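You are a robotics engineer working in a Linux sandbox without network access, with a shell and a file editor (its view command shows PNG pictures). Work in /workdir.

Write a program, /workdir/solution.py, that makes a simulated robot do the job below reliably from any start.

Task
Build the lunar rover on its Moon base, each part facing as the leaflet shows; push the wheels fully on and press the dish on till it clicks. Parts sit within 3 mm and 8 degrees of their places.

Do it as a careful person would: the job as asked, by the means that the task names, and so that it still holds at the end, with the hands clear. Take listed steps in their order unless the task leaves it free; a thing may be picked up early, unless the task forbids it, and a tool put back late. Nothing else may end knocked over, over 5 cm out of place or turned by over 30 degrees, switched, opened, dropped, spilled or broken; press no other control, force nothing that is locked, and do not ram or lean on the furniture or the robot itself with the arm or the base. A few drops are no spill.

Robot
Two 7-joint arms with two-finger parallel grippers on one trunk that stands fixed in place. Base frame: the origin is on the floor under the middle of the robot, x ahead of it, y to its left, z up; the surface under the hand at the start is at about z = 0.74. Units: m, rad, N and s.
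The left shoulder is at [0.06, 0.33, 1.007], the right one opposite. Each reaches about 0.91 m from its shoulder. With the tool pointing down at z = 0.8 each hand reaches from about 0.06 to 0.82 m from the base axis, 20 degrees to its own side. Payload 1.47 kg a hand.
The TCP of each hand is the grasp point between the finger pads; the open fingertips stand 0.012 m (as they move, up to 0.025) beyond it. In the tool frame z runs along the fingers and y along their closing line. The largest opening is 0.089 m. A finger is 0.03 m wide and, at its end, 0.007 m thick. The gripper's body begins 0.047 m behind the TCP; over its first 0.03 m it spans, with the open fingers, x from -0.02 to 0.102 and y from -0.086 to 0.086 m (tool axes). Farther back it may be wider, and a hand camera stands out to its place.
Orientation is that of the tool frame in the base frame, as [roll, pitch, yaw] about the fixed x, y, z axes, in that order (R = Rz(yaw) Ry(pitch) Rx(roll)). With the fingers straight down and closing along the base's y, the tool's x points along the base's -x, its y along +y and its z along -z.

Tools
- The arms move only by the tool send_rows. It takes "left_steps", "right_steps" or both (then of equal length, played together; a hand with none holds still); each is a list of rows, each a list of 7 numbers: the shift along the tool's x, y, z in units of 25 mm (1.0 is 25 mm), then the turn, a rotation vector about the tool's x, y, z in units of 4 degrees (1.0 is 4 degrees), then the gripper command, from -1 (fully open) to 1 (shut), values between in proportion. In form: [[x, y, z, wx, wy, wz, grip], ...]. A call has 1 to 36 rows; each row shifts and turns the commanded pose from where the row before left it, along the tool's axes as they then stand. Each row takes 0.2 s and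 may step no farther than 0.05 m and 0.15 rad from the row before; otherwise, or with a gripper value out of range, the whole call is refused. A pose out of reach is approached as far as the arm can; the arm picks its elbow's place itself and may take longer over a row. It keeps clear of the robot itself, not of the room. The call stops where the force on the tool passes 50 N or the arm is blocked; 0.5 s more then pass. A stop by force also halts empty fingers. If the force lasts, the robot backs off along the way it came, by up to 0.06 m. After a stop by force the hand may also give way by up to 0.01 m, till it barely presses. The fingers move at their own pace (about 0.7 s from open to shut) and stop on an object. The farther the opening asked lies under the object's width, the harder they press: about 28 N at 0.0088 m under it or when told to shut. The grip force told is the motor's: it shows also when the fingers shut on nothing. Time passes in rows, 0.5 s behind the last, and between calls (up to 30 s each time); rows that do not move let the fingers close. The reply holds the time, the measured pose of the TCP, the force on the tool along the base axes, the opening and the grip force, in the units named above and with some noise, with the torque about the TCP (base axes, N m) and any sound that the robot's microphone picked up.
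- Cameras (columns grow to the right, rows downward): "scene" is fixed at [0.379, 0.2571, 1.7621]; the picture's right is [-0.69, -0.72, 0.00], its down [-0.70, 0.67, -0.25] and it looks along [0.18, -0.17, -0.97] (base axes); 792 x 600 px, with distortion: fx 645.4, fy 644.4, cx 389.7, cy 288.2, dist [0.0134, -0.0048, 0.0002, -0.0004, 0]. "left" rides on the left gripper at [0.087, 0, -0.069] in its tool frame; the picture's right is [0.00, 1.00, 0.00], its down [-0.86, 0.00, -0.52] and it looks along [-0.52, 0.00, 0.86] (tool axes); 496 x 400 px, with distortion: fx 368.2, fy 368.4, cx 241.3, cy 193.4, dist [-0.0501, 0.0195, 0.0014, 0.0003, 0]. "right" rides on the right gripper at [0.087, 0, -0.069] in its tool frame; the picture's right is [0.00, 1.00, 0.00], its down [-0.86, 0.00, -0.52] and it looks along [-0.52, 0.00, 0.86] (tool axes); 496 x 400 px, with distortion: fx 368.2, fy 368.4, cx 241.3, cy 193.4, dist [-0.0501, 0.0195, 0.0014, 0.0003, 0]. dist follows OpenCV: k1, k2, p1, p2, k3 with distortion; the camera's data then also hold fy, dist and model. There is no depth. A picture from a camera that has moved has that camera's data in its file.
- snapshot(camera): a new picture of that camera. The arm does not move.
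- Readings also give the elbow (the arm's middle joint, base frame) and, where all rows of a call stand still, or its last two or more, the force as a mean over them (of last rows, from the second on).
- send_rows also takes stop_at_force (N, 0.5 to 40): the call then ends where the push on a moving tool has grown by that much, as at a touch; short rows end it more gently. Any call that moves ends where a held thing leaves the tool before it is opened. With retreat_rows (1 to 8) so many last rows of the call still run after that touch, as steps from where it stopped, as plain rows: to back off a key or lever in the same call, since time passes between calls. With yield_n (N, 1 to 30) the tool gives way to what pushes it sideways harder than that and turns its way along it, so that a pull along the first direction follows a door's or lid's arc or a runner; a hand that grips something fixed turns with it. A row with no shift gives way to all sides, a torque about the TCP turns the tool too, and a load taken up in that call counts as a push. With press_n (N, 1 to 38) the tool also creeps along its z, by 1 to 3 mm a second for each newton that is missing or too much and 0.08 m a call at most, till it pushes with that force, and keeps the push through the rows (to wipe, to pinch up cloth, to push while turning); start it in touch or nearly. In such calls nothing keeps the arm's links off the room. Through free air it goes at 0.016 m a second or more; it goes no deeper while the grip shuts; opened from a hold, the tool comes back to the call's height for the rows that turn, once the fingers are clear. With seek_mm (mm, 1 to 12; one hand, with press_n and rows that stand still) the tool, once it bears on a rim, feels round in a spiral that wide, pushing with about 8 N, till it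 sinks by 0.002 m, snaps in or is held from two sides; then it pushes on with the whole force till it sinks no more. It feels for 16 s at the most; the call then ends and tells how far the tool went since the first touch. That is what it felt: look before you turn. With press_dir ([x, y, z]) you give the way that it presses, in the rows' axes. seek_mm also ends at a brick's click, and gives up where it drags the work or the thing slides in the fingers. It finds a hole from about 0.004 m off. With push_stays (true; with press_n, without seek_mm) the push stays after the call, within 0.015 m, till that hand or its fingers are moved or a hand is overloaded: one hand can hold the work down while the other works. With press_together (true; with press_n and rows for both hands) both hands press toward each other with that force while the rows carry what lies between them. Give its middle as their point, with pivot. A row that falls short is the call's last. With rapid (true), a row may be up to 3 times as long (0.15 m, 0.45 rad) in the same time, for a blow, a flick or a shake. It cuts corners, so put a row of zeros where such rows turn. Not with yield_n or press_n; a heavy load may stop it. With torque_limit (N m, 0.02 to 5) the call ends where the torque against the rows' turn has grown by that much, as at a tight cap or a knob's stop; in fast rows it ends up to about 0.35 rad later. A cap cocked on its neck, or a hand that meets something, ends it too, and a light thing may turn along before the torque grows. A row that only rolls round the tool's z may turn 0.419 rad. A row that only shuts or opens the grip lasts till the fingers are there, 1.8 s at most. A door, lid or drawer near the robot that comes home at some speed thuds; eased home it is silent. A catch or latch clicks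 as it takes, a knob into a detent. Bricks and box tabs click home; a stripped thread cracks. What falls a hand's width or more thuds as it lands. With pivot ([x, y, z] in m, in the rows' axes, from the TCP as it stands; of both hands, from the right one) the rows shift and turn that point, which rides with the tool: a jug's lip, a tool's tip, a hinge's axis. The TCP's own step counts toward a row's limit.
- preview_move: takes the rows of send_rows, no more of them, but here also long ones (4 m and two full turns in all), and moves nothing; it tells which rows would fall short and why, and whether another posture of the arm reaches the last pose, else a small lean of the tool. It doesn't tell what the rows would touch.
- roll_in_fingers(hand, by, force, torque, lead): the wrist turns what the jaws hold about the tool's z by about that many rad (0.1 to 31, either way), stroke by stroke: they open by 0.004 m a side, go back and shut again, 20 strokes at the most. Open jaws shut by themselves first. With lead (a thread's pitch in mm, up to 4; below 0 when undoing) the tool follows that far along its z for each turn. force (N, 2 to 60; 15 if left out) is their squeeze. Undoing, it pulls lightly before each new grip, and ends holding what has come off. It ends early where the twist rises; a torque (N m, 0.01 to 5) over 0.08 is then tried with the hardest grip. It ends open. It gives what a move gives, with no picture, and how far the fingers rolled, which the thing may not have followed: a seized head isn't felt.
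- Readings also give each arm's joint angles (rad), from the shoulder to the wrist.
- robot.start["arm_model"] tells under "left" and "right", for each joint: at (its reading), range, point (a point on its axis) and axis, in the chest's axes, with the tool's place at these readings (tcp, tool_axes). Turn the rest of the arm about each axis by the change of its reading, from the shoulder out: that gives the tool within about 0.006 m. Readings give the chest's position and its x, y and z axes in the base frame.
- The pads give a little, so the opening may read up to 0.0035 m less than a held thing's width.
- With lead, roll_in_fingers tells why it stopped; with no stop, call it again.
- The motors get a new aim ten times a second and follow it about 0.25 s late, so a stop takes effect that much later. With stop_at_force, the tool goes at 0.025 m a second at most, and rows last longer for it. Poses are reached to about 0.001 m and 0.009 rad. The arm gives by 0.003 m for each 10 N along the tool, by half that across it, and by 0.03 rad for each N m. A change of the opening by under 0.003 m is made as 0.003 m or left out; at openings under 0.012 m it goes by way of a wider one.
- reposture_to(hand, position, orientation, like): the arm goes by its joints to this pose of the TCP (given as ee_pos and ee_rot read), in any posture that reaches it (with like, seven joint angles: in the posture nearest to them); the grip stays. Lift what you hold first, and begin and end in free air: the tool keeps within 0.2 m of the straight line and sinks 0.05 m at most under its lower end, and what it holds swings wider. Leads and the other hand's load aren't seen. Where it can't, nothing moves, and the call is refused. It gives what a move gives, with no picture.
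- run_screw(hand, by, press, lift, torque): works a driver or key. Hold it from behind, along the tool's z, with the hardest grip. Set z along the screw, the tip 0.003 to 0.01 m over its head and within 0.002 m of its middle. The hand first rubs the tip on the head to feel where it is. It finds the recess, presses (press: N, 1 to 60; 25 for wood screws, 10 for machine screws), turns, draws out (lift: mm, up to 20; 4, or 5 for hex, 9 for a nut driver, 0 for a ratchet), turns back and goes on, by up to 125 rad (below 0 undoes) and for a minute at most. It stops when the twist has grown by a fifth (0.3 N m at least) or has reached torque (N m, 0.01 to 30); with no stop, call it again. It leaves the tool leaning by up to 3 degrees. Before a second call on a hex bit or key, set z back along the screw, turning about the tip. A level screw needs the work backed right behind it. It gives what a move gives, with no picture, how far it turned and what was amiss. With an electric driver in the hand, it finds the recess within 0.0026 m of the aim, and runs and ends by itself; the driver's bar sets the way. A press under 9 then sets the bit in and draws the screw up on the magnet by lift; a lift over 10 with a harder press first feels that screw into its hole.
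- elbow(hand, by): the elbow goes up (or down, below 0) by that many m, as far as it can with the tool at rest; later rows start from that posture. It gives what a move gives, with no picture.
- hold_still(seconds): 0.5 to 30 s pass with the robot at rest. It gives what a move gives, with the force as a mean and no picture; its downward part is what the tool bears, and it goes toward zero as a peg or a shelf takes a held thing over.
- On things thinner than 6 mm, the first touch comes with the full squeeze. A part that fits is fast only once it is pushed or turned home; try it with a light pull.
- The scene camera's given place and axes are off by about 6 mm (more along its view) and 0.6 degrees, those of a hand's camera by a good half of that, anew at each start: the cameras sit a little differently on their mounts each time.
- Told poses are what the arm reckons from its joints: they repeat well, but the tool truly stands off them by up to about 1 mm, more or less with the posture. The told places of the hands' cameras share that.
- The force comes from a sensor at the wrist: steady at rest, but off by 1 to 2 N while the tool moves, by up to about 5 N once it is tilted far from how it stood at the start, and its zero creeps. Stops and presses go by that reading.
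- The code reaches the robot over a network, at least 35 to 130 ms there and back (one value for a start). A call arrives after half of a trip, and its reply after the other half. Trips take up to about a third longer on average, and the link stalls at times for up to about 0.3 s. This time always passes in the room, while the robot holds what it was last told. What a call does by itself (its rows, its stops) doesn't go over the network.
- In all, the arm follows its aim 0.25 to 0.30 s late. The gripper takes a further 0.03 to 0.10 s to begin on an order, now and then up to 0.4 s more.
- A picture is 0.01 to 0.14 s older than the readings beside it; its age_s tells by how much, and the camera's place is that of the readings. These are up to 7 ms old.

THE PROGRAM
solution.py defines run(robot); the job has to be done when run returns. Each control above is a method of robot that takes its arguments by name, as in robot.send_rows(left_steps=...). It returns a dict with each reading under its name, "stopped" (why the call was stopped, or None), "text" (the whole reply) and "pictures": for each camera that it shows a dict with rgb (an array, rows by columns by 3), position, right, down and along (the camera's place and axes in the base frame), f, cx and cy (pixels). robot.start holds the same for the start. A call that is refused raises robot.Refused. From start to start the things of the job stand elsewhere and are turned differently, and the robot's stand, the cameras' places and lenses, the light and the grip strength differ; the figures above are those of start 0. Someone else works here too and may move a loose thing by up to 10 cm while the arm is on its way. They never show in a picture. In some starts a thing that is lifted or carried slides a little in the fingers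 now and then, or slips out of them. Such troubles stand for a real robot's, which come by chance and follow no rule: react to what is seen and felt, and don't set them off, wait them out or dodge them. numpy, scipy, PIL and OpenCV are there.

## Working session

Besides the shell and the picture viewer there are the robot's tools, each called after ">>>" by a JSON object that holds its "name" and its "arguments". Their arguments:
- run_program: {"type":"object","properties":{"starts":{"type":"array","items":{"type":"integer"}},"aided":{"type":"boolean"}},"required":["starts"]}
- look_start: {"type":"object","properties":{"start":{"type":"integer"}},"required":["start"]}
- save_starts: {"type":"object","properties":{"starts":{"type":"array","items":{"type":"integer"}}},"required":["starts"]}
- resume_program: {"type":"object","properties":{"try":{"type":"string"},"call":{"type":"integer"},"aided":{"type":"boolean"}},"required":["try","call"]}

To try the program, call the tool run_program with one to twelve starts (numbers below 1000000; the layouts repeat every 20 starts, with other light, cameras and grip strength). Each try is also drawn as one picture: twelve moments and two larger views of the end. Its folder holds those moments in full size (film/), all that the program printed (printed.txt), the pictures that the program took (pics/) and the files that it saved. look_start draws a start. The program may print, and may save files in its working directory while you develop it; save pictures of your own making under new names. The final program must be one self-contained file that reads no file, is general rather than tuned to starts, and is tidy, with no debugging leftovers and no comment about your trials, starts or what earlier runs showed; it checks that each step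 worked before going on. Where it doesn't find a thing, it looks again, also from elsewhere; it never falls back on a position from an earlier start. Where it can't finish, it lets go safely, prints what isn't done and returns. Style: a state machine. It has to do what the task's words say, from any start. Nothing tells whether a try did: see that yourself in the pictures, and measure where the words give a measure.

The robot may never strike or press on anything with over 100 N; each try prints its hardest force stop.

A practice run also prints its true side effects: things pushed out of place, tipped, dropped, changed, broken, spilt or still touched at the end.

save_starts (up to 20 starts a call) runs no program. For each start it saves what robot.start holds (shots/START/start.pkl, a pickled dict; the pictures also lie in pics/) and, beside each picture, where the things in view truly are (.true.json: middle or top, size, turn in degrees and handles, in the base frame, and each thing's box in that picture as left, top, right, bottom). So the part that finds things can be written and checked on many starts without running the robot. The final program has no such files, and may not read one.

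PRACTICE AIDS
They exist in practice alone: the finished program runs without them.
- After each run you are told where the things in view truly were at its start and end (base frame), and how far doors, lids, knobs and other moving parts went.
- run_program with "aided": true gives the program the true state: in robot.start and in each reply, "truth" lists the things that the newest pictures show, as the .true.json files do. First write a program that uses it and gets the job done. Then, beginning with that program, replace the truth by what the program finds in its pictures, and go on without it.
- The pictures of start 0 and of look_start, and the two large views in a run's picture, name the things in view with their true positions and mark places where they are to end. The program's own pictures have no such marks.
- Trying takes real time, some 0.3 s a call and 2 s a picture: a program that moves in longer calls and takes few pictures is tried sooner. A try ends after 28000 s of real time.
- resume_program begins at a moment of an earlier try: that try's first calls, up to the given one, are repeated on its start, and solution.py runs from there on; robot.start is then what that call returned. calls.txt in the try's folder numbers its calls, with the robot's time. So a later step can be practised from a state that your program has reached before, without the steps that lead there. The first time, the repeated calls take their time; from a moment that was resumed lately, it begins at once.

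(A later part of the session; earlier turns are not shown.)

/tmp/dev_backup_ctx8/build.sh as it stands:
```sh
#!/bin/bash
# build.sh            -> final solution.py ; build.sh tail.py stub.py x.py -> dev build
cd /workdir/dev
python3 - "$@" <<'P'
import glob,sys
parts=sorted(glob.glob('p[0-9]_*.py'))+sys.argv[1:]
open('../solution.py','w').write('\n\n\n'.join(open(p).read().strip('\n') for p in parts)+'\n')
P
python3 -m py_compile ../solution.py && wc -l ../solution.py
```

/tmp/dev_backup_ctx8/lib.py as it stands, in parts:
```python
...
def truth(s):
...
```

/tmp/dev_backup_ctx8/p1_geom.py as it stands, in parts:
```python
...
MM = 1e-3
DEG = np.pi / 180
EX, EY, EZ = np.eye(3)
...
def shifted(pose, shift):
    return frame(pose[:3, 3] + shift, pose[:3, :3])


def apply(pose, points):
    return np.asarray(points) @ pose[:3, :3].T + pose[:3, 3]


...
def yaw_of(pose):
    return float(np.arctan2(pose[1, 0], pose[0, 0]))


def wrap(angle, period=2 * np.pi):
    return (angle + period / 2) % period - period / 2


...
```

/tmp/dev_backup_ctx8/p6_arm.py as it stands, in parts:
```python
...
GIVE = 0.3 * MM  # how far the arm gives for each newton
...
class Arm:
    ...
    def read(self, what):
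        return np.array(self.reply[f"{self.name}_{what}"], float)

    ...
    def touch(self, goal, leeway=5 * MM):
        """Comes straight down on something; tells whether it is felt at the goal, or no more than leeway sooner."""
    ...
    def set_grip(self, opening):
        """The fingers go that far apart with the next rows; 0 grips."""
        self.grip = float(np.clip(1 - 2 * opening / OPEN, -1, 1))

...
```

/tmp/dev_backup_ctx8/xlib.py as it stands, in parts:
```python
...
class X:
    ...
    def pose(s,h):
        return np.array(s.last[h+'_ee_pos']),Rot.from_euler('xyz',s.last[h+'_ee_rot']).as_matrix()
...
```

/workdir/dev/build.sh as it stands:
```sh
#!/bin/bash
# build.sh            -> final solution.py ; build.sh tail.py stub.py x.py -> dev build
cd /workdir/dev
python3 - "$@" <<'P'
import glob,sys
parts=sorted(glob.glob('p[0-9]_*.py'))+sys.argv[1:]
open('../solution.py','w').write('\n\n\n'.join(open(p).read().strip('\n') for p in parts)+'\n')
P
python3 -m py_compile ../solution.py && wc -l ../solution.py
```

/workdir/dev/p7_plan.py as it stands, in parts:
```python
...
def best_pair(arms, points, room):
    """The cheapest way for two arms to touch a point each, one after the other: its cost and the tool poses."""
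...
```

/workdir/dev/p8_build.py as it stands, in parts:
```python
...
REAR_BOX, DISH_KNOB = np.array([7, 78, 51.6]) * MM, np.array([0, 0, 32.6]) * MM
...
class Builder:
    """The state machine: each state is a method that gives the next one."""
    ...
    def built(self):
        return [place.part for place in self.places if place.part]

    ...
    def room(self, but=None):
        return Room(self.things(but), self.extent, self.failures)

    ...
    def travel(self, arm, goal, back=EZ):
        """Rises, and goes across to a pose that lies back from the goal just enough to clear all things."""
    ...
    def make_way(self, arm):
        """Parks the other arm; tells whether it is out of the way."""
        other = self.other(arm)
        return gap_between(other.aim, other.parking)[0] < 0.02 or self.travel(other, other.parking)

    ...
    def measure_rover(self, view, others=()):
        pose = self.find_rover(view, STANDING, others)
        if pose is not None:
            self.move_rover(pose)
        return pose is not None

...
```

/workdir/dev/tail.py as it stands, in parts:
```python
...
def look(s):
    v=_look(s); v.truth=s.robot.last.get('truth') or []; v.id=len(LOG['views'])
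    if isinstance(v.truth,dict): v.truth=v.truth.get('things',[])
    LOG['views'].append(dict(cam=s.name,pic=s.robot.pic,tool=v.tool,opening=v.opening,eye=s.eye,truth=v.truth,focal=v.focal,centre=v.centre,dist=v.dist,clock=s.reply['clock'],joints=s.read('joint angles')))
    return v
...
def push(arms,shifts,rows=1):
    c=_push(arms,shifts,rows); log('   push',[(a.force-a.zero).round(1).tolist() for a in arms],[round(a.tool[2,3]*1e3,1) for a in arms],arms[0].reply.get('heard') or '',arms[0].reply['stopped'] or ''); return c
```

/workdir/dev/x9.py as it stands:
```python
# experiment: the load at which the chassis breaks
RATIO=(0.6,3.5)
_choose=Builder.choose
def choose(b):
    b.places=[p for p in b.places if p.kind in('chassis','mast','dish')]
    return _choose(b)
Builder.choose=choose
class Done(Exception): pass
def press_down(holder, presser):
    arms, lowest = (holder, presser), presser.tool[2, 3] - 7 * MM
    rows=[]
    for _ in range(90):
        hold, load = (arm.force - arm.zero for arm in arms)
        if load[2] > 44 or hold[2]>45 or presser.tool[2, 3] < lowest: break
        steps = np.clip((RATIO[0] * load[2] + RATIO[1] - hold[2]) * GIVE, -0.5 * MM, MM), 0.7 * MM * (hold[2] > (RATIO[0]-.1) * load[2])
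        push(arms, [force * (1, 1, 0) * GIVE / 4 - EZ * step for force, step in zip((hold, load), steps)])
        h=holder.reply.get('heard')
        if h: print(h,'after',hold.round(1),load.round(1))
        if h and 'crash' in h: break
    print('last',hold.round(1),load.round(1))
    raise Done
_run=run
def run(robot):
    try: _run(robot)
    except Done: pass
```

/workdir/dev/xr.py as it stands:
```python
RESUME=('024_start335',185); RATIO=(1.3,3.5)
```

>>> {"name": "resume_program", "arguments": {"try": "024_start335", "call": 185}}

```text
start 335: the program ran to its end; ended at 279 s after 37 calls; force stops 0; side effects: rv chassis broken; bit~0/0 is still touched; picture: runs/025_start335/film.png
truly, at the start (base frame, m): moon base middle [0.525, 0.037, 0.756], turned -104.0 degrees; rover chassis middle [0.519, 0.368, 0.77], turned 85.0 degrees; rover wheel middle [0.452, -0.148, 0.77], turned -112.0 degrees; orange fender middle [0.541, -0.16, 0.758], turned -95.0 degrees; rover wheel middle [0.447, -0.198, 0.77], turned -112.0 degrees; orange fender middle [0.534, -0.232, 0.758], turned -95.0 degrees; rover wheel middle [0.442, -0.248, 0.77], turned -112.0 degrees; orange fender middle [0.636, -0.169, 0.758], turned -95.0 degrees; rover wheel middle [0.438, -0.298, 0.77], turned -112.0 degrees; orange fender middle [0.629, -0.241, 0.758], turned -95.0 degrees; blue rover seat middle [0.535, 0.237, 0.767], turned -86.0 degrees; blue rover seat middle [0.599, 0.242, 0.767], turned -86.0 degrees; black console middle [0.475, 0.235, 0.764], turned -86.0 degrees; gold camera middle [0.664, 0.247, 0.763], turned -86.0 degrees; antenna mast middle [0.631, -0.319, 0.777], turned -95.0 degrees; gold dish antenna middle [0.537, -0.308,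 0.761], turned -95.0 degrees
truly, at the end (base frame, m): moon base middle [0.525, 0.037, 0.756], turned -104.0 degrees; rover chassis middle [-8.46, 8.249, -59.974], turned -104.0 degrees; rover wheel middle [0.452, -0.148, 0.77], turned -88.0 degrees; orange fender middle [0.541, -0.16, 0.758], turned -95.0 degrees; rover wheel middle [0.447, -0.198, 0.77], turned -88.0 degrees; orange fender middle [0.534, -0.232, 0.758], turned -95.0 degrees; rover wheel middle [0.442, -0.248, 0.77], turned -88.0 degrees; orange fender middle [0.636, -0.169, 0.758], turned -95.0 degrees; rover wheel middle [0.438, -0.298, 0.77], turned -88.0 degrees; blue rover seat middle [0.535, 0.237, 0.767], turned -86.0 degrees; blue rover seat middle [0.599, 0.242, 0.767], turned -86.0 degrees; black console middle [0.475, 0.235, 0.764], turned -86.0 degrees; gold camera middle [0.664, 0.247, 0.763], turned -86.0 degrees; antenna mast middle [0.407, 0.186, 0.749], turned 28.0 degrees; gold dish antenna middle [0.392, 0.139, 0.758], turned -167.0 degrees; cream rover tray middle [0.539, -0.232, 0.755], turned -95.0 degrees
crash after [-2.5 -1.9 20.6] [-1.7  0.6 16.5]
last [-2.5 -1.9 20.6] [-1.7  0.6 16.5]
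real 62 s, calls 222, pics 2
```

```bash
cd /workdir/dev
ls -la ../pics | head -40; grep -l -i leaflet *.py
```

```text
total 15736
drwxr-xr-x 2 agent agent    4096 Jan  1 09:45 .
drwxr-xr-x 8 agent agent    4096 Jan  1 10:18 ..
-rw-r--r-- 1 agent agent 1629510 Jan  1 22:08 m.png
-rw-r--r-- 1 agent agent 2807311 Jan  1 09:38 m0.png
-rw-r--r-- 1 agent agent 2746245 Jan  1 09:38 m1.png
-rw-r--r-- 1 agent agent 2605046 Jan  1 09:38 m2.png
-rw-r--r-- 1 agent agent 2676961 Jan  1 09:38 m3.png
-rw-r--r-- 1 agent agent 2593306 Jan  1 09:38 m4.png
-rw-r--r-- 1 agent agent 1033188 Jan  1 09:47 ma.png
e1.py
p2_models.py
p8_build.py
t_find.py
t_plan.py
```

```bash
cd /workdir/runs; ls 002* 003* 001* -d; ls 001*/pics 002*/pics | head -50; cd ../dev; python3 - <<'E'
import cv2,glob,numpy as np
fs=sorted(glob.glob('/workdir/runs/001*/pics/*.png'))
print(len(fs))
ims=[cv2.resize(cv2.imread(f)[::-1,::-1],(248,200)) for f in fs[:30]]
ims+=[np.zeros_like(ims[0])]*(-len(ims)%6)
cv2.imwrite('/workdir/pics/m.png',np.vstack([np.hstack(ims[i:i+6]) for i in range(0,len(ims),6)]))
E
```

```text
002_start19
003_start12
002_start19/pics:
000_left.json
000_left.png
000_right.json
000_right.png
000_scene.json
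000_scene.png
002_left.json
002_left.png
004_left.json
004_left.png
007_left.json
007_left.png
009_left.json
009_left.png
011_left.json
011_left.png
014_left.json
014_left.png
016_left.json
016_left.png
018_left.json
018_left.png
0ls: cannot access '001*': No such file or directory
ls: cannot access '001*/pics': No such file or directory
Traceback (most recent call last):
  File "<stdin>", line 5, in <module>
IndexError: list index out of range
```

View /workdir/pics/m.png

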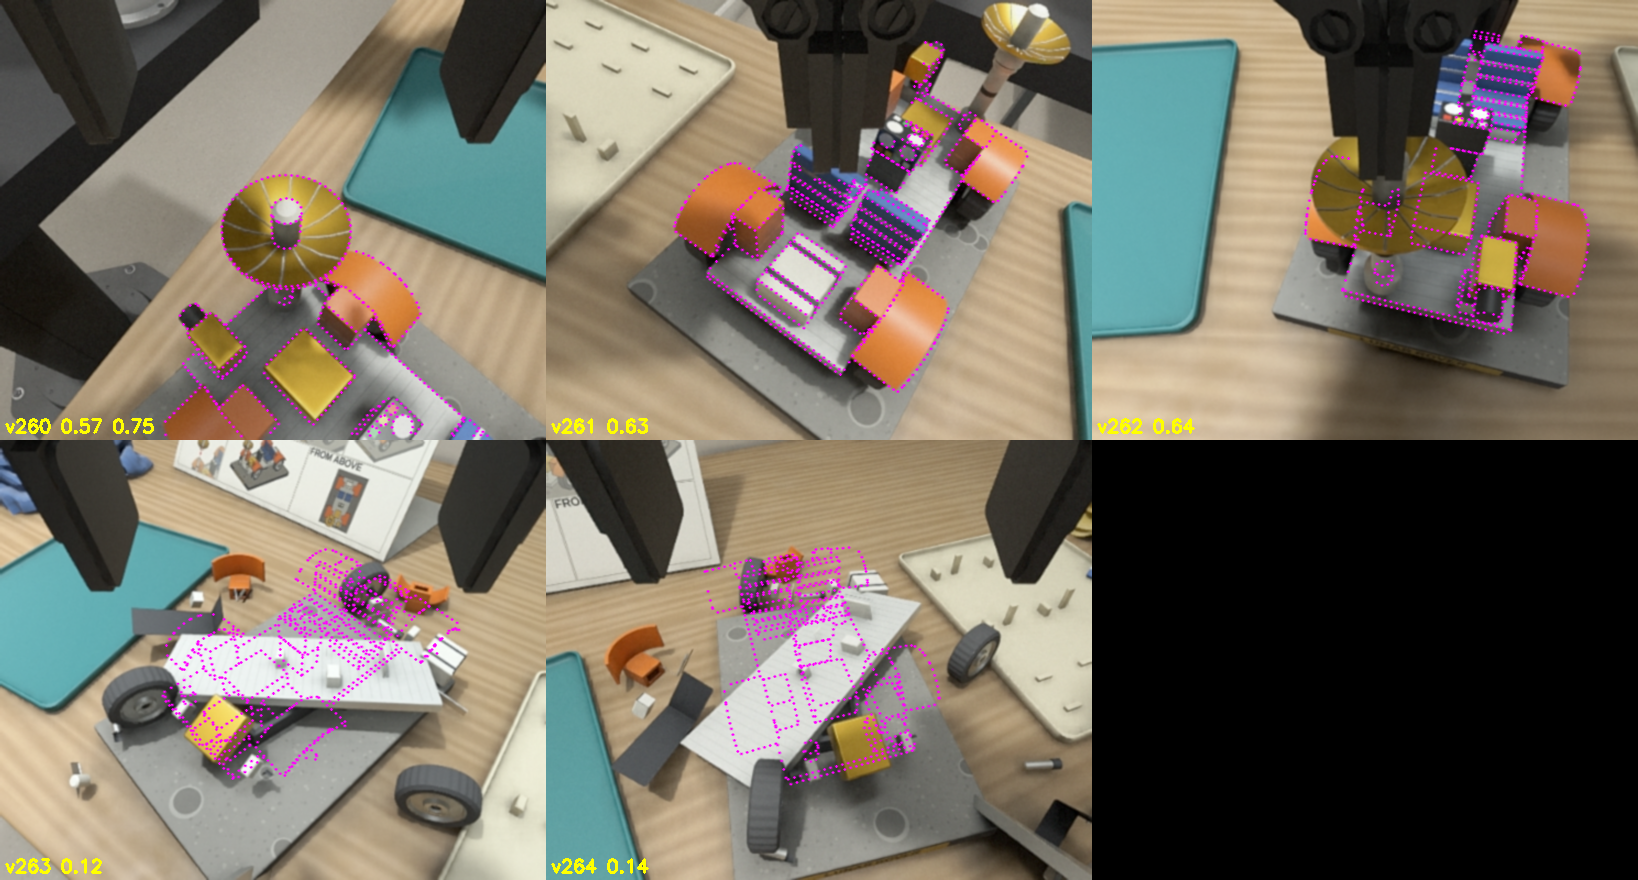

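```bash
cd /workdir/dev; python3 - <<'E'
import cv2,glob,numpy as np
fs=sorted(glob.glob('/workdir/runs/002*/pics/*.png'))
fs=[f for f in fs if '000_' not in f]
print(fs)
ims=[cv2.imread(f)[::-1,::-1] for f in fs[:9]]
ims+=[np.zeros_like(ims[0])]*(-len(ims)%3)
cv2.imwrite('/workdir/pics/m.png',np.vstack([np.hstack(ims[i:i+3]) for i in range(0,len(ims),3)]))
E
```

```text
['/workdir/runs/002_start19/pics/002_left.png', '/workdir/runs/002_start19/pics/004_left.png', '/workdir/runs/002_start19/pics/007_left.png', '/workdir/runs/002_start19/pics/009_left.png', '/workdir/runs/002_start19/pics/011_left.png', '/workdir/runs/002_start19/pics/014_left.png', '/workdir/runs/002_start19/pics/016_left.png', '/workdir/runs/002_start19/pics/018_left.png']
```

View /workdir/pics/m.png

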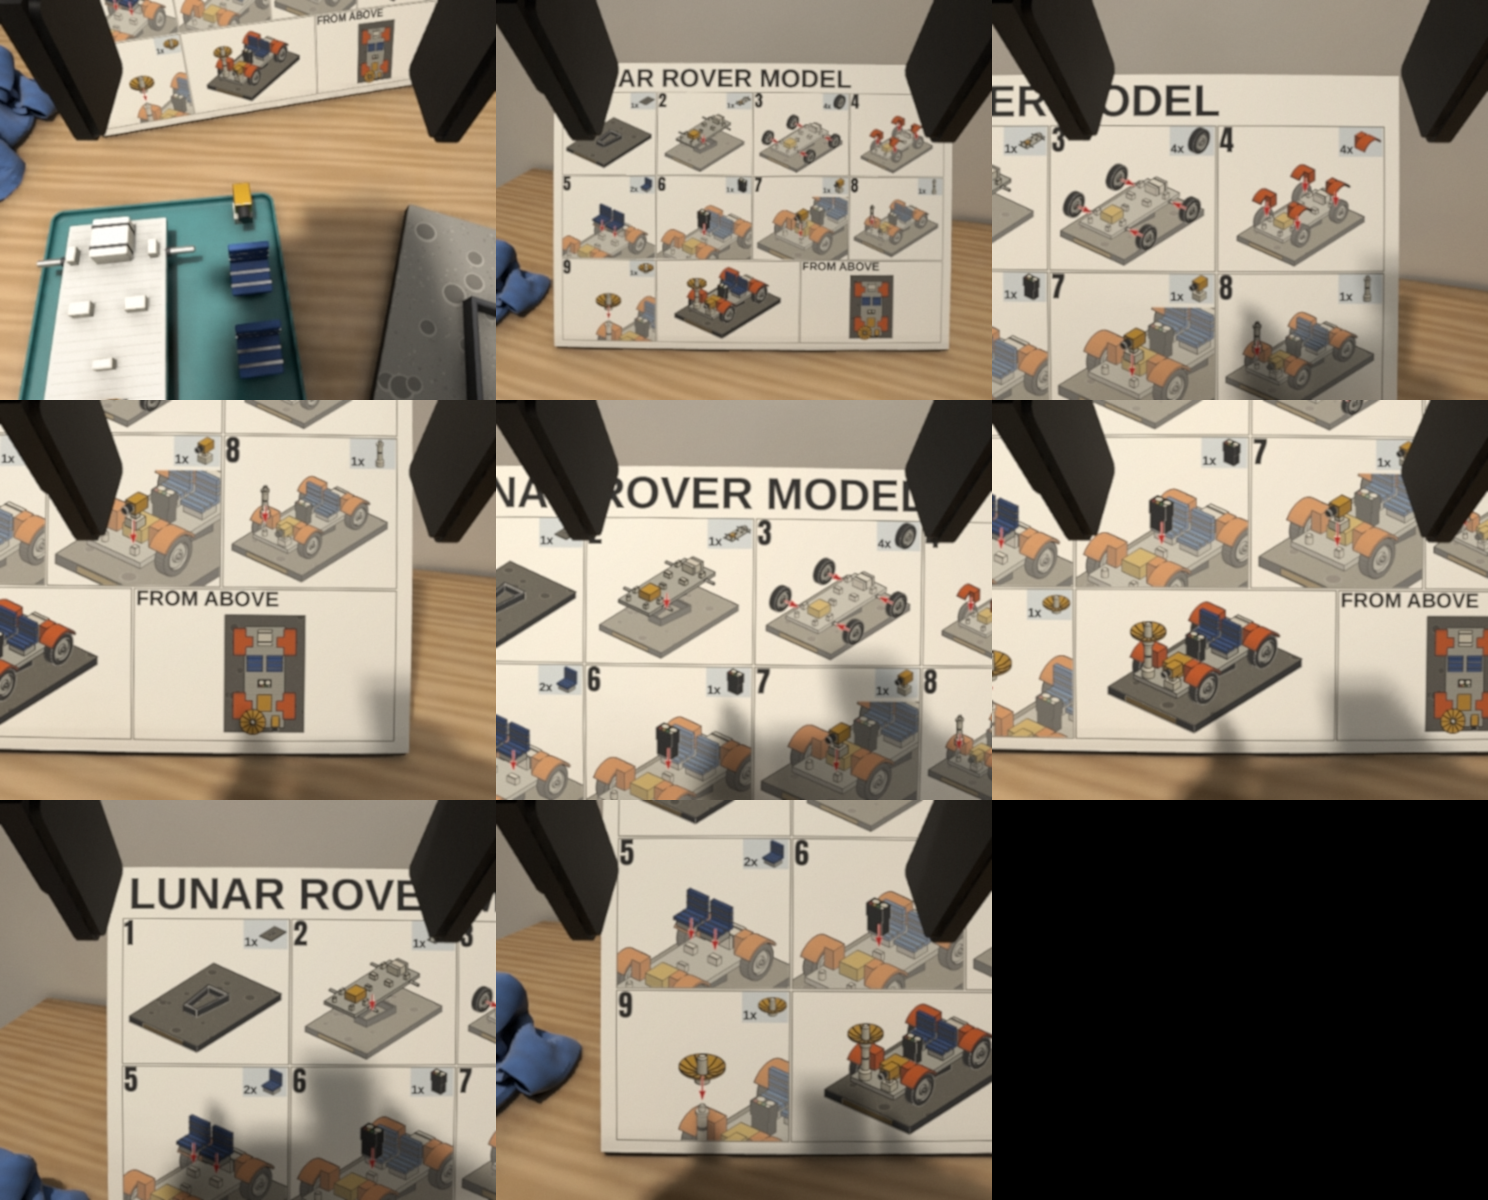

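```bash
cd /workdir/dev; cat > x10.py <<'E'
# experiment: one hand presses at a point of the chassis
POINT=(0,0,33.7); LIMIT=47
def press(b):
    chassis=b.built[0]
    points=[apply(chassis.pose,REAR_BOX),apply(b.built[-1].pose,DISH_KNOB)]
    _, tools, arms = min(((*best_pair(arms, points, b.room()), arms) for arms in (b.arms, b.arms[::-1])), key=lambda option: option[0])
    arm=arms[0]; b.make_way(arm); arm.set_grip(0)
    tool=inverse(chassis.pose)@shifted(tools[0],apply(chassis.pose,np.array(POINT)*MM)-points[0])
    b.travel(arm,chassis.pose@tool); b.measure_rover(arm.look()); print('touch',arm.touch(chassis.pose@tool))
    for _ in range(60):
        f=arm.force-arm.zero
        if f[2]>LIMIT: break
        push([arm],[f*(1,1,0)*GIVE/4-EZ*.7*MM]); h=arm.reply.get('heard')
        if h: print(h,'after',f.round(1)); break
    print('last',f.round(1))
    raise Done
Builder.press=press
E
echo "RESUME=('024_start335',185)" > xr.py; ./build.sh tail.py x9.py x10.py xr.py; cat p7_plan.py | sed -n 225,281p
```

```text
2346 ../solution.py
                if own[index] + picking + placing < limit:
                    limit = own[index] + picking + placing
                    move = Move(arm, thing, source.options[index], start, end, limit)
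    return move


def detour(move):
    """The cost of a move after which a part still can't go on: a fallen part may be righted, or turned round."""
    before, after = (uprightness(move.thing.kind, pose) for pose in (move.start, move.end))
    if before > FALLEN or after < before - 0.1:
        return np.inf
    return 400 - 100 * (after - before) - 5 * gap_between(move.start, move.end)[1]


def touches(arm, point, room):
    """The best tool poses that set the shut fingertips on a point from above, each with its cost."""
    room, found = room.around(point[None]), []
    for spin, axis, lean in product(range(0, 360, 20), (EX, EY), range(-40, 41, 10)):
        axes = rot(EZ * spin * DEG) @ DOWN @ rot(axis * lean * DEG)
        edge = np.r_[-np.sign(axes[2, :2].round(3)) * (0.014, 0.007), finger_reach(0)]
        tool = frame(point - axes @ edge, axes)
        cost = strain(arm, tool[None])[0] + room.overhang(tool) / 0.004
        if cost < np.inf and (lean or axis is EX) and room.clearance(shifted(tool, EZ * 8 * MM), 0, 0) > 3 * MM:
            found.append((cost, tool))
    return sorted(found, key=lambda touch: touch[0])[:120]


def separation(balls, others):
    return (np.linalg.norm(balls[0][:, None] - others[0], axis=2) - balls[1][:, None] - others[1]).min()


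def passes(arm, goal, others, gap):
    """Whether an arm keeps that gap to the other arm's balls all the way from its parking place to a goal."""
    return all(separation(arm.balls(pose), others) > gap for pose in arm.path(arm.parking, [goal]))


def best_pair(arms, points, room):
    """The cheapest way for two arms to touch a point each, one after the other: its cost and the tool poses."""
    options = [[(cost, tool, arm.balls(tool)) for cost, tool in touches(arm, point, room)]
               for arm, point in zip(arms, points)]
    pairs = [(one[0] + other[0] + (max(0, 0.07 - separation(one[2], other[2])) / 0.012) ** 2, one, other)
             for one, other in product(*options)]
    for cost, one, other in sorted(pairs, key=lambda pair: pair[0])[:1500]:
        if separation(one[2], other[2]) > HAND_GAP and passes(arms[1], shifted(other[1], EZ * 0.03), one[2], HAND_GAP):
            return cost, (one[1], other[1])
    return np.inf, None


def lookout(arm, target, distance, slant, room, others=None, roll=0):
    """The easiest tool pose for a look at a target, clear of the other arm's balls; None if there is none."""
    options = list(product(np.arange(15, 350, 10) * DEG, (0, 6, 12)))
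    tools = np.array([arm.viewpoint(target, distance, turn, (slant - less) * DEG) for turn, less in options])
    costs = strain(arm, tools) + [abs(turn - roll) + less / 3 for turn, less in options]
    for k in np.argsort(costs):
        if costs[k] < np.inf and not room.overhang(tools[k]) and (not others or passes(arm, tools[k], others, 0.06)):
            return tools[k]
    return None
```

>>> {"name": "resume_program", "arguments": {"try": "024_start335", "call": 185}}

```text
start 335: the program ran to its end; ended at 295 s after 61 calls; force stops 1, the hardest at 1231 N; side effects: rv dish on the floor; rv chassis broken; picture: runs/026_start335/film.png
truly, at the start (base frame, m): moon base middle [0.525, 0.037, 0.756], turned -104.0 degrees; rover chassis middle [0.519, 0.368, 0.77], turned 85.0 degrees; rover wheel middle [0.452, -0.148, 0.77], turned -112.0 degrees; orange fender middle [0.541, -0.16, 0.758], turned -95.0 degrees; rover wheel middle [0.447, -0.198, 0.77], turned -112.0 degrees; orange fender middle [0.534, -0.232, 0.758], turned -95.0 degrees; rover wheel middle [0.442, -0.248, 0.77], turned -112.0 degrees; orange fender middle [0.636, -0.169, 0.758], turned -95.0 degrees; rover wheel middle [0.438, -0.298, 0.77], turned -112.0 degrees; orange fender middle [0.629, -0.241, 0.758], turned -95.0 degrees; blue rover seat middle [0.535, 0.237, 0.767], turned -86.0 degrees; blue rover seat middle [0.599, 0.242, 0.767], turned -86.0 degrees; black console middle [0.475, 0.235, 0.764], turned -86.0 degrees; gold camera middle [0.664, 0.247, 0.763], turned -86.0 degrees; antenna mast middle [0.631, -0.319, 0.777], turned -95.0 degrees; gold dish antenna middle [0.537, -0.308, 0.761], turned -95.0 degrees
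truly, at the end (base frame, m): moon base middle [0.531, 0.055, 0.756], turned -100.0 degrees; rover chassis middle [-8.46, 8.249, -59.974], turned -104.0 degrees; rover wheel middle [0.452, -0.148, 0.77], turned -88.0 degrees; orange fender middle [0.541, -0.16, 0.758], turned -95.0 degrees; rover wheel middle [0.447, -0.198, 0.77], turned -88.0 degrees; rover wheel middle [0.442, -0.248, 0.77], turned -88.0 degrees; orange fender middle [0.636, -0.169, 0.758], turned -95.0 degrees; rover wheel middle [0.438, -0.298, 0.77], turned -88.0 degrees; orange fender middle [0.629, -0.241, 0.758], turned -95.0 degrees; blue rover seat middle [0.535, 0.237, 0.767], turned -86.0 degrees; blue rover seat middle [0.599, 0.242, 0.767], turned -86.0 degrees; black console middle [0.475, 0.235, 0.764], turned -86.0 degrees; gold camera middle [0.664, 0.247, 0.763], turned -86.0 degrees; antenna mast middle [0.332, 0.067, 0.743], turned 16.0 degrees; gold dish antenna middle [0.132, -0.02, 0.218], turned -169.0 degrees; cream rover tray middle [0.539, -0.232, 0.755], turned -95.0 degrees
touch False
crash after [-3.2 -3.  38.1]
last [-3.2 -3.  38.1]
real 85 s, calls 246, pics 1
```

```bash
cd /workdir/dev; cat x4.py; sed -n 30,70p ../runs/014_start12/dev.txt | cut -c1-700; cat ../runs/014_start12/printed.txt | cut -c1-600; grep -c push ../runs/026*/dev.txt; grep -E "push|#" ../runs/026*/dev.txt | sed 's/np.float64//g' | cut -c1-150 | (head -22; echo ...; tail -6)
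```

```text
QUIET=('approach','grasp')
def host(b,place):
    return next((t.pose for t in b.things() if t.kind==place.host),np.eye(4))
Builder.host=host
_mh=Builder.measure_host
def measure_host(b,view):
    if b.target.host!='mast': return _mh(b,view)
    m=next(t for t in b.loose if t.kind=='mast')
    m.pose,q=locate(m.shape,m.pose,view,STANDING,[b.move.thing]); return q>.3
Builder.measure_host=measure_host
Builder.measure_rover=lambda b,v,o=():True
def step(b,arms,d):
    r=b.arms['left'].robot.send_rows(**{a.name+'_steps':[[*(a.tool[:3,:3].T@np.array(x)/.025).tolist(),0,0,0,1]] for a,x in zip(arms,d)})
    for a in b.arms.values(): a.reply=r
    return r
def press(b):
    a=b.move.arm; pt=apply(b.built[-1].pose,DISH_KNOB); t=touches(a,pt,b.room())[0][1]
    a.set_grip(0); assert b.travel(a,t); a.touch(t); seq=[]
    for k in range(40):
        f=a.force; r=step(b,[a],[-EZ*.7*MM+f*(1,1,0)*.08*MM]); seq.append('%.1f@%.1f%s'%(a.force[2],a.tool[2,3]*1e3-800,r.get('heard','')))
        if r.get('heard') or a.force[2]>42: break
    print('SNAP',seq[0],seq[-3:]); log(seq)
    a.aim=a.tool; a.glide(shifted(a.tool,EZ*.03),pace=.004)
    arms=list(b.arms.values()); C=b.built[0].pose
    pts=[apply(C,REAR_BOX),apply(C,np.array([0,-68,51.7])*MM)]
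    _,tools,pair=min(((*best_pair(p,pts,b.room()),p) for p in (arms,arms[::-1])),key=lambda o:o[0])
    sep=separation(pair[0].balls(tools[0]),pair[1].balls(tools[1])); log('sep',sep); assert sep>.04
    b.make_way(pair[0])
    for arm,t in zip(pair,tools): arm.set_grip(0); assert b.travel(arm,t); arm.touch(t)
    seq=[]
    for k in range(40):
        r=step(b,pair,[-EZ*.7*MM+x.force*(1,1,0)*.08*MM for x in pair]); seq.append('%.1f+%.1f%s'%(pair[0].force[2],pair[1].force[2],r.get('heard','')))
        if r.get('heard') or r['stopped'] or pair[0].force[2]>42: break
    print('BREAK',seq[-3:]); log(seq)
Builder.press=press
def HOOK(b,state):
    b.places=[b.places[k] for k in (0,14)]; return state
STOP=lambda b,n: b.setbacks>3
#51 t0 r75 APPROACH dish right [ 573. -342.  744.] cost 11.5 w12 lean 0/0 roll 333/74
#56 t0 r88 GRASP dish 
#61 t0 r97 CARRY dish 
#63 t102 r107 ALIGN dish 
   v13 measure_held sup 0.72 moved [-0.1  0.   3.8] [-0.2 -0.1 -0.1]
   v13 measure_host sup 0.60 moved [-0.6 -0.4  0.1] [-0.1  0.  -0.7]
   v14 measure_held sup 0.71 moved [-0. -0.  0.] [-0.1  0.  -0.1]
   v14 measure_host sup 0.65 moved [-0.3 -0.   0. ] [-0.1  0.  -0. ]
#70 t109 r116 INSERT dish 
   #72 t113 r 1  [0.6403, -0.3425, 0.8554] F [0.2, 0.0, 0.8] o 0.0115  
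#72 t113 r121 RELEASE dish off [0.4 0.3 0.2] [-0.2 -0.2 -0.3]
   v15 release sup 0.74 moved [ 0.6  0.2 -0.3] [-0.2 -0.5  0.7]
   judge dish short -0.3 aside 0.5 turn 0.6 sup 0.74 True
#77 t0 r126 CHOOSE dish 
#77 t0 r126 PRESS  
   #80 t129 r 4 {'stop_at_force': 2} [0.6401, -0.3426, 0.8615] F [0.2, 0.0, 0.6] o 0.0 stopped in row 4 (right hand): force 
   #81 t129 r 1  [0.6403, -0.3426, 0.8615] F [0.1, -0.1, 2.1] o 0.0  
   #109 t152 r 1  [0.6438, -0.3428, 0.8597] F [-1.0, 0.0, 26.4] o 0.0  {'heard': 'snap'}
['2.7@61.4', '3.9@61.4', '5.4@61.3', '5.3@61.3', '6.5@61.2', '8.1@61.2', '9.2@61.2', '9.2@61.2', '10.5@61.2', '11.8@61.1', '11.8@61.1', '13.0@61.1', '14.3@61.3', '14.2@61.3', '15.6@61.2', '16.9@61.1', '16.9@61.1', '18.0@61.0', '19.6@60.9', '19.6@60.9', '21.2@60.9', '22.0@60.9', '22.0@60.9', '23.2@61.0', '24.6@60.9', '24.6@60.9', '25.8@60.9', '26.4@59.7snap']
   SHORT right [ 3.   3.7 19. ] [-0.8  1.  -0.1] [ 0.426  0.522 -0.534  1.698  0.305  1.009  2.229] ight_finger_force: 22.6
right_joint angles: [0.426, 0.522, -0.534, 1.698, 0.305, 1.009, 2.229]
right_elbow: [0.24, -0.2781, 1.2388]
right joints allow a turn about the tool's z of: [1.222, -5.934]
chest position: [-0.0, -0.0001, 1.0069]
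chest axes: [[1.0, 0.0, 0.0], [0.0, 1.0, 0.0], [0.0, 0.0, 1.0]]
sep 0.04662347889054036
   #115 t173 l 1  [0.4395, 0.0637, 0.833] F [0.3, -0.2, 0.4] o 0.0  
   #116 t174 l 1  [0.4396, 0.0635, 0.832] F [0.2, -0.4, 0.7] o 0.0  
   #117 t174 l 1  [0.4395, 0.0636, 0.8319] F [-0.8, 0.1, 2.8] o 0.0  
   #120 t182 r 8 {'stop_at_force': 2} [0.5531, -0.0104, 0.8343] F [0.1, 0.0, 0.4] o 0.0 stopped in row 8 (right hand): force 
   #121 t183 r 1  [0.5532, -0.0103, 0.8343] F [-0.2, 0.0, 1.9] o 0.0  
['2.4+2.6', '2.7+4.4', '4.8+5.9', '7.2+5.8', '8.9+7.4', '9.2+8.1', '10.6+8.1', '12.1+9.6', '11.9+11.4', '14.4+11.4', '16.3+13.0', '16.0+13.4', '18.6+13.3', '19.2+15.1', '19.2+15.6', '21.2+15.5', '23.5+17.1', '25.5+18.8', '25.5+18.8', '26.3+19.5', '28.5+21.2', '28.4+22.8', '30.3+21.7', '32.8+23.4', '31.8+25.0', '33.6+25.3', '35.6+25.9', '37.9+27.3', '37.5+27.3', '40.1+29.0', '40.7+29.6', '40.7+29.6', '42.5+31.3']
SNAP 2.7@61.4 ['24.6@60.9', '25.8@60.9', '26.4@59.7snap']
BREAK ['40.7+29.6', '40.7+29.6', '42.5+31.3']
real 239 s, calls 154, pics 16
52
#185 t234 r0 PRESS dish 
   #192 t250 r 36 {'stop_at_force': 2} [0.5249, 0.0418, 0.8235] F [0.0, -0.2, -0.5] o 0.0 stopped in row 35 (right hand): force 
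   #193 t251 r 1  [0.5243, 0.0416, 0.8238] F [0.7, -0.3, -0.3] o 0.0  
   #194 t252 r 1  [0.5245, 0.0417, 0.8236] F [0.4, -0.5, 1.3] o 0.0  
   push [[1.1, -0.5, 2.7]] [(822.9)]  
   push [[1.0, -0.1, 2.8]] [(822.9)]  
   push [[1.8, -0.1, 3.3]] [(822.8)]  
   push [[2.4, -0.4, 1.1]] [(819.6)]  
   push [[2.3, -1.0, 1.4]] [(819.3)]  
   push [[1.9, -0.4, 1.1]] [(818.8)]  
   push [[1.7, -0.5, 0.8]] [(817.9)]  
   push [[1.4, -0.2, 0.8]] [(817.2)]  
   push [[1.0, -0.3, 0.5]] [(816.0)]  
   push [[0.9, 0.1, 0.4]] [(815.1)]  
   push [[0.9, 0.3, 0.2]] [(815.1)]  
   push [[0.8, -0.8, 0.9]] [(814.4)]  
   push [[0.1, -0.7, 2.3]] [(814.3)]  
   push [[-0.9, -1.0, 4.2]] [(814.3)]  
   push [[-1.5, -1.5, 5.8]] [(814.3)]  
   push [[-1.3, -1.8, 5.5]] [(814.3)]  
   push [[0.4, -0.2, 6.3]] [(814.3)]  
   push [[-0.5, -0.6, 7.8]] [(814.3)]  
...
```

```bash
cd /workdir/dev
cat > x10.py <<'E'
# experiment: two hands press at two points of the chassis
POINTS=((0,78,51.6),(4,-58,51.7)); RATIO=(.85,0)
def press(b):
    chassis=b.built[0]
    points=[apply(chassis.pose,np.array(p)*MM) for p in POINTS]
    _, tools, arms = min(((*best_pair(arms, points, b.room()), arms) for arms in (b.arms, b.arms[::-1])), key=lambda option: option[0])
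    b.make_way(arms[0])
    for arm, tool in zip(arms, inverse(chassis.pose) @ tools):
        arm.set_grip(0); b.travel(arm,chassis.pose@tool); b.measure_rover(arm.look()); print('touch',arm.touch(chassis.pose@tool),'up in tool',tool[2,:3].round(2),arm.read('finger_force'))
    press_down(*arms)
Builder.press=press
E
./build.sh tail.py x9.py x10.py xr.py
```

```text
2340 ../solution.py
```

>>> {"name": "resume_program", "arguments": {"try": "024_start335", "call": 185}}

```text
start 335: the program ran to its end; ended at 327 s after 84 calls; force stops 1, the hardest at 50 N; side effects: rv dish on the floor; rv chassis broken; bit~0/2 is still touched; picture: runs/027_start335/film.png
truly, at the start (base frame, m): moon base middle [0.525, 0.037, 0.756], turned -104.0 degrees; rover chassis middle [0.519, 0.368, 0.77], turned 85.0 degrees; rover wheel middle [0.452, -0.148, 0.77], turned -112.0 degrees; orange fender middle [0.541, -0.16, 0.758], turned -95.0 degrees; rover wheel middle [0.447, -0.198, 0.77], turned -112.0 degrees; orange fender middle [0.534, -0.232, 0.758], turned -95.0 degrees; rover wheel middle [0.442, -0.248, 0.77], turned -112.0 degrees; orange fender middle [0.636, -0.169, 0.758], turned -95.0 degrees; rover wheel middle [0.438, -0.298, 0.77], turned -112.0 degrees; orange fender middle [0.629, -0.241, 0.758], turned -95.0 degrees; blue rover seat middle [0.535, 0.237, 0.767], turned -86.0 degrees; blue rover seat middle [0.599, 0.242, 0.767], turned -86.0 degrees; black console middle [0.475, 0.235, 0.764], turned -86.0 degrees; gold camera middle [0.664, 0.247, 0.763], turned -86.0 degrees; antenna mast middle [0.631, -0.319, 0.777], turned -95.0 degrees; gold dish antenna middle [0.537, -0.308, 0.761], turned -95.0 degrees
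truly, at the end (base frame, m): moon base middle [0.525, 0.037, 0.756], turned -104.0 degrees; rover chassis middle [-8.46, 8.249, -59.974], turned -104.0 degrees; rover wheel middle [0.452, -0.148, 0.77], turned -88.0 degrees; orange fender middle [0.541, -0.16, 0.758], turned -95.0 degrees; rover wheel middle [0.447, -0.198, 0.77], turned -88.0 degrees; orange fender middle [0.534, -0.232, 0.758], turned -95.0 degrees; rover wheel middle [0.442, -0.248, 0.77], turned -88.0 degrees; orange fender middle [0.636, -0.169, 0.758], turned -95.0 degrees; rover wheel middle [0.438, -0.298, 0.77], turned -88.0 degrees; blue rover seat middle [0.535, 0.237, 0.767], turned -86.0 degrees; blue rover seat middle [0.599, 0.242, 0.767], turned -86.0 degrees; black console middle [0.475, 0.235, 0.764], turned -86.0 degrees; gold camera middle [0.664, 0.247, 0.763], turned -86.0 degrees; antenna mast middle [0.407, 0.172, 0.75], turned -87.0 degrees; gold dish antenna middle [0.21, 0.007, 0.576], turned 23.0 degrees; cream rover tray middle [0.539, -0.232, 0.755], turned -95.0 degrees
touch True up in tool [ 0.  0. -1.] 22.3
touch True up in tool [ 0.    0.64 -0.77] 22.8
crash after [-1.1  0.9 25.5] [-2.2 -2.3 33.4]
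last [-1.1  0.9 25.5] [-2.2 -2.3 33.4]
real 120 s, calls 269, pics 2
```

```bash
cd /workdir/dev
echo "RESUME=('024_start335',185); REAR_BOX=np.array([31,88,33.7])*MM; RATIO=(.7,2)" > xr.py; ./build.sh tail.py x9.py xr.py
```

```text
2327 ../solution.py
```

>>> {"name": "resume_program", "arguments": {"try": "024_start335", "call": 185}}

```text
start 335: the program ran to its end; ended at 284 s after 43 calls; force stops 0; side effects: rv chassis broken; rv dish is still touched; picture: runs/028_start335/film.png
truly, at the start (base frame, m): moon base middle [0.525, 0.037, 0.756], turned -104.0 degrees; rover chassis middle [0.519, 0.368, 0.77], turned 85.0 degrees; rover wheel middle [0.452, -0.148, 0.77], turned -112.0 degrees; orange fender middle [0.541, -0.16, 0.758], turned -95.0 degrees; rover wheel middle [0.447, -0.198, 0.77], turned -112.0 degrees; orange fender middle [0.534, -0.232, 0.758], turned -95.0 degrees; rover wheel middle [0.442, -0.248, 0.77], turned -112.0 degrees; orange fender middle [0.636, -0.169, 0.758], turned -95.0 degrees; rover wheel middle [0.438, -0.298, 0.77], turned -112.0 degrees; orange fender middle [0.629, -0.241, 0.758], turned -95.0 degrees; blue rover seat middle [0.535, 0.237, 0.767], turned -86.0 degrees; blue rover seat middle [0.599, 0.242, 0.767], turned -86.0 degrees; black console middle [0.475, 0.235, 0.764], turned -86.0 degrees; gold camera middle [0.664, 0.247, 0.763], turned -86.0 degrees; antenna mast middle [0.631, -0.319, 0.777], turned -95.0 degrees; gold dish antenna middle [0.537, -0.308, 0.761], turned -95.0 degrees
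truly, at the end (base frame, m): moon base middle [0.525, 0.037, 0.756], turned -104.0 degrees; rover chassis middle [-8.46, 8.249, -59.974], turned -104.0 degrees; rover wheel middle [0.452, -0.148, 0.77], turned -88.0 degrees; orange fender middle [0.541, -0.16, 0.758], turned -95.0 degrees; rover wheel middle [0.447, -0.198, 0.77], turned -88.0 degrees; orange fender middle [0.534, -0.232, 0.758], turned -95.0 degrees; rover wheel middle [0.442, -0.248, 0.77], turned -88.0 degrees; orange fender middle [0.636, -0.169, 0.758], turned -95.0 degrees; rover wheel middle [0.438, -0.298, 0.77], turned -88.0 degrees; blue rover seat middle [0.535, 0.237, 0.767], turned -86.0 degrees; blue rover seat middle [0.599, 0.242, 0.767], turned -86.0 degrees; black console middle [0.475, 0.235, 0.764], turned -86.0 degrees; gold camera middle [0.664, 0.247, 0.763], turned -86.0 degrees; antenna mast middle [0.381, 0.049, 0.758], turned 86.0 degrees; gold dish antenna middle [0.207, 0.084, 0.641], turned 1.0 degrees; cream rover tray middle [0.539, -0.232, 0.755], turned -95.0 degrees
crash after [-2.4 -1.5 15. ] [-2.2  1.1 21.3]
last [-2.4 -1.5 15. ] [-2.2  1.1 21.3]
real 62 s, calls 228, pics 2
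```

```bash
cd /workdir/dev
cat > x10.py <<'E'
def press_down(holder, presser):
    arms, lowest, level = (holder, presser), presser.tool[2, 3] - 7 * MM, holder.tool[2, 3]
    for _ in range(90):
        hold, load = (arm.force - arm.zero for arm in arms)
        if load[2] > 44 or hold[2]>45 or presser.tool[2, 3] < lowest: break
        risen = holder.tool[2, 3] - level
        steps = np.clip(risen - 0.4 * MM, 0, MM), 0.7 * MM * (risen < 1.2 * MM)
        push(arms, [force * (1, 1, 0) * GIVE / 4 * k - EZ * step for force, step, k in zip((hold, load), steps, (1,1))])
        h=holder.reply.get('heard')
        if h: print(h,'after',hold.round(1),load.round(1))
        if h and 'crash' in h: break
    print('last',hold.round(1),load.round(1))
    raise Done
REAR_BOX=np.array([10,89,51.6])*MM
E
echo "RESUME=('024_start335',185)" > xr.py; ./build.sh tail.py x9.py x10.py xr.py; python3 - <<'E'
from lib import *
for s in range(20):
    T={t.kind:t for t in truth(s)}
    if 'base' not in T: print(s,'?'); continue
    b=T['base'].pose; m=apply(b,np.array([-24,-103,0])*MM)
    print(s,(b[:2,3]*1e3).round(),round(yaw_of(b)/DEG),'mast',(m[:2]*1e3).round(),'front-left dir',round(wrap(yaw_of(b)+225*DEG)/DEG))
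E
```

```text
2343 ../solution.py
0 [555. 104.] -176 mast [572. 208.] front-left dir 49
1 [587.  32.] -105 mast [494.  82.] front-left dir 120
2 [503.  70.] 13 mast [503. -36.] front-left dir -122
3 [481. 180.] -96 mast [381. 215.] front-left dir 129
4 [595.  64.] -102 mast [499. 109.] front-left dir 123
5 [670. 124.] 79 mast [767.  81.] front-left dir -56
6 [482. -15.] 105 mast [588. -12.] front-left dir -30
7 [630.  64.] 62 mast [710.  -6.] front-left dir -73
8 [553.  75.] 113 mast [657.  93.] front-left dir -22
9 [637.  10.] -152 mast [610. 112.] front-left dir 73
10 [441.   4.] -81 mast [336.  12.] front-left dir 144
11 [393.  96.] -114 mast [309. 160.] front-left dir 111
12 [505.  21.] 57 mast [578. -55.] front-left dir -78
13 [520.  39.] -81 mast [415.  47.] front-left dir 144
14 [527. -45.] 107 mast [633. -38.] front-left dir -28
15 [525.  37.] -104 mast [431.  85.] front-left dir 121
16 [537. -41.] -86 mast [433. -24.] front-left dir 139
17 [635.   9.] -64 mast [532. -15.] front-left dir 161
18 [530.  25.] -78 mast [424.  27.] front-left dir 147
19 [413.  61.] -110 mast [324. 119.] front-left dir 115
```

>>> {"name": "resume_program", "arguments": {"try": "024_start335", "call": 185}}

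```text
start 335: the program ran to its end; ended at 286 s after 46 calls; force stops 0; side effects: rv mast on the floor; rv dish on the floor; rv chassis broken; picture: runs/029_start335/film.png
truly, at the start (base frame, m): moon base middle [0.525, 0.037, 0.756], turned -104.0 degrees; rover chassis middle [0.519, 0.368, 0.77], turned 85.0 degrees; rover wheel middle [0.452, -0.148, 0.77], turned -112.0 degrees; orange fender middle [0.541, -0.16, 0.758], turned -95.0 degrees; rover wheel middle [0.447, -0.198, 0.77], turned -112.0 degrees; orange fender middle [0.534, -0.232, 0.758], turned -95.0 degrees; rover wheel middle [0.442, -0.248, 0.77], turned -112.0 degrees; orange fender middle [0.636, -0.169, 0.758], turned -95.0 degrees; rover wheel middle [0.438, -0.298, 0.77], turned -112.0 degrees; orange fender middle [0.629, -0.241, 0.758], turned -95.0 degrees; blue rover seat middle [0.535, 0.237, 0.767], turned -86.0 degrees; blue rover seat middle [0.599, 0.242, 0.767], turned -86.0 degrees; black console middle [0.475, 0.235, 0.764], turned -86.0 degrees; gold camera middle [0.664, 0.247, 0.763], turned -86.0 degrees; antenna mast middle [0.631, -0.319, 0.777], turned -95.0 degrees; gold dish antenna middle [0.537, -0.308, 0.761], turned -95.0 degrees
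truly, at the end (base frame, m): moon base middle [0.525, 0.037, 0.756], turned -104.0 degrees; rover chassis middle [-8.461, 8.249, -59.974], turned -104.0 degrees; rover wheel middle [0.452, -0.148, 0.77], turned -88.0 degrees; orange fender middle [0.541, -0.16, 0.758], turned -95.0 degrees; rover wheel middle [0.447, -0.198, 0.77], turned -88.0 degrees; orange fender middle [0.534, -0.232, 0.758], turned -95.0 degrees; rover wheel middle [0.442, -0.248, 0.77], turned -88.0 degrees; orange fender middle [0.636, -0.169, 0.758], turned -95.0 degrees; rover wheel middle [0.438, -0.298, 0.77], turned -88.0 degrees; blue rover seat middle [0.535, 0.237, 0.767], turned -86.0 degrees; blue rover seat middle [0.599, 0.242, 0.767], turned -86.0 degrees; black console middle [0.475, 0.235, 0.764], turned -86.0 degrees; gold camera middle [0.664, 0.247, 0.763], turned -86.0 degrees; antenna mast middle [0.287, 0.169, 0.016], turned 136.0 degrees; gold dish antenna middle [0.316, 0.199, 0.025], turned 120.0 degrees; cream rover tray middle [0.539, -0.232, 0.755], turned -95.0 degrees
snap after [-0.6  0.2 10.1] [-2.3  0.7 24.1]
crash, thud, thud after [-1.   0.3 10.9] [-2.5  0.6 25.6]
last [-1.   0.3 10.9] [-2.5  0.6 25.6]
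real 65 s, calls 231, pics 2
```

```bash
cd /workdir/runs; grep push 029*/dev.txt | sed 's/np.float64//g;s/push//' | cut -c1-100
```

```text
    [[-0.4, -0.1, 0.6], [-0.1, 0.0, 2.5]] [(832.8), (907.3)]  
    [[-0.6, 0.3, 1.1], [-0.5, 0.0, 3.9]] [(833.1), (907.0)]  
    [[-0.8, 0.6, 1.3], [-0.2, 0.1, 3.9]] [(833.0), (907.0)]  
    [[-0.9, 0.3, 1.6], [-0.4, 0.3, 5.3]] [(833.2), (907.0)]  
    [[-1.2, 0.6, 2.3], [-0.6, 0.1, 7.1]] [(833.4), (906.6)]  
    [[-0.2, 0.4, 2.6], [-0.6, 0.1, 7.6]] [(832.8), (906.9)]  
    [[-1.0, 0.5, 2.9], [-0.7, 0.0, 8.6]] [(833.3), (906.7)]  
    [[-1.0, 0.6, 3.4], [-1.1, 0.2, 10.3]] [(833.3), (906.9)]  
    [[-1.0, 0.5, 3.5], [-1.3, 0.3, 10.3]] [(833.3), (906.9)]  
    [[-1.2, 0.4, 3.9], [-1.4, 0.3, 11.6]] [(833.6), (906.7)]  
    [[-0.8, 0.3, 4.3], [-1.3, 0.3, 11.6]] [(833.4), (906.9)]  
    [[-0.4, 0.3, 5.2], [-1.5, 0.3, 13.3]] [(833.8), (906.7)]  
    [[-1.1, 0.5, 5.9], [-1.5, 0.2, 15.2]] [(832.9), (906.9)]  
    [[-1.1, 0.7, 6.5], [-2.0, 0.4, 16.2]] [(833.1), (906.8)]  
    [[-0.9, 0.2, 6.4], [-1.8, 0.4, 16.3]] [(833.5), (906.6)]  
    [[-1.1, 0.5, 6.5], [-2.3, 0.7, 18.1]] [(833.7), (906.4)]  
    [[-0.8, 0.3, 7.6], [-2.2, 0.6, 19.8]] [(833.3), (906.6)]  
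    [[-0.6, 0.0, 7.8], [-2.2, 0.7, 19.9]] [(833.2), (906.7)]  
    [[-0.9, 0.3, 8.2], [-2.4, 0.6, 21.2]] [(833.4), (906.6)]  
    [[-1.3, 0.4, 8.7], [-2.4, 0.8, 22.3]] [(833.9), (906.2)]  
    [[-0.3, 0.1, 9.8], [-2.3, 0.6, 22.8]] [(833.2), (906.5)]  
    [[-0.6, 0.2, 9.7], [-2.3, 0.6, 22.8]] [(833.2), (906.5)]  
    [[-0.6, 0.2, 10.1], [-2.3, 0.7, 24.1]] [(833.5), (906.3)]  
    [[-0.4, 0.2, 10.1], [-3.0, 0.8, 25.1]] [(833.7), (905.2)] snap 
    [[-1.0, 0.4, 10.6], [-2.5, 0.7, 25.4]] [(833.0), (905.5)]  
    [[-1.0, 0.3, 10.9], [-2.5, 0.6, 25.6]] [(833.2), (905.5)]  
    [[-0.2, 0.2, 0.2], [0.0, -0.3, 0.1]] [(824.2), (888.6)] crash, thud, thud 
```

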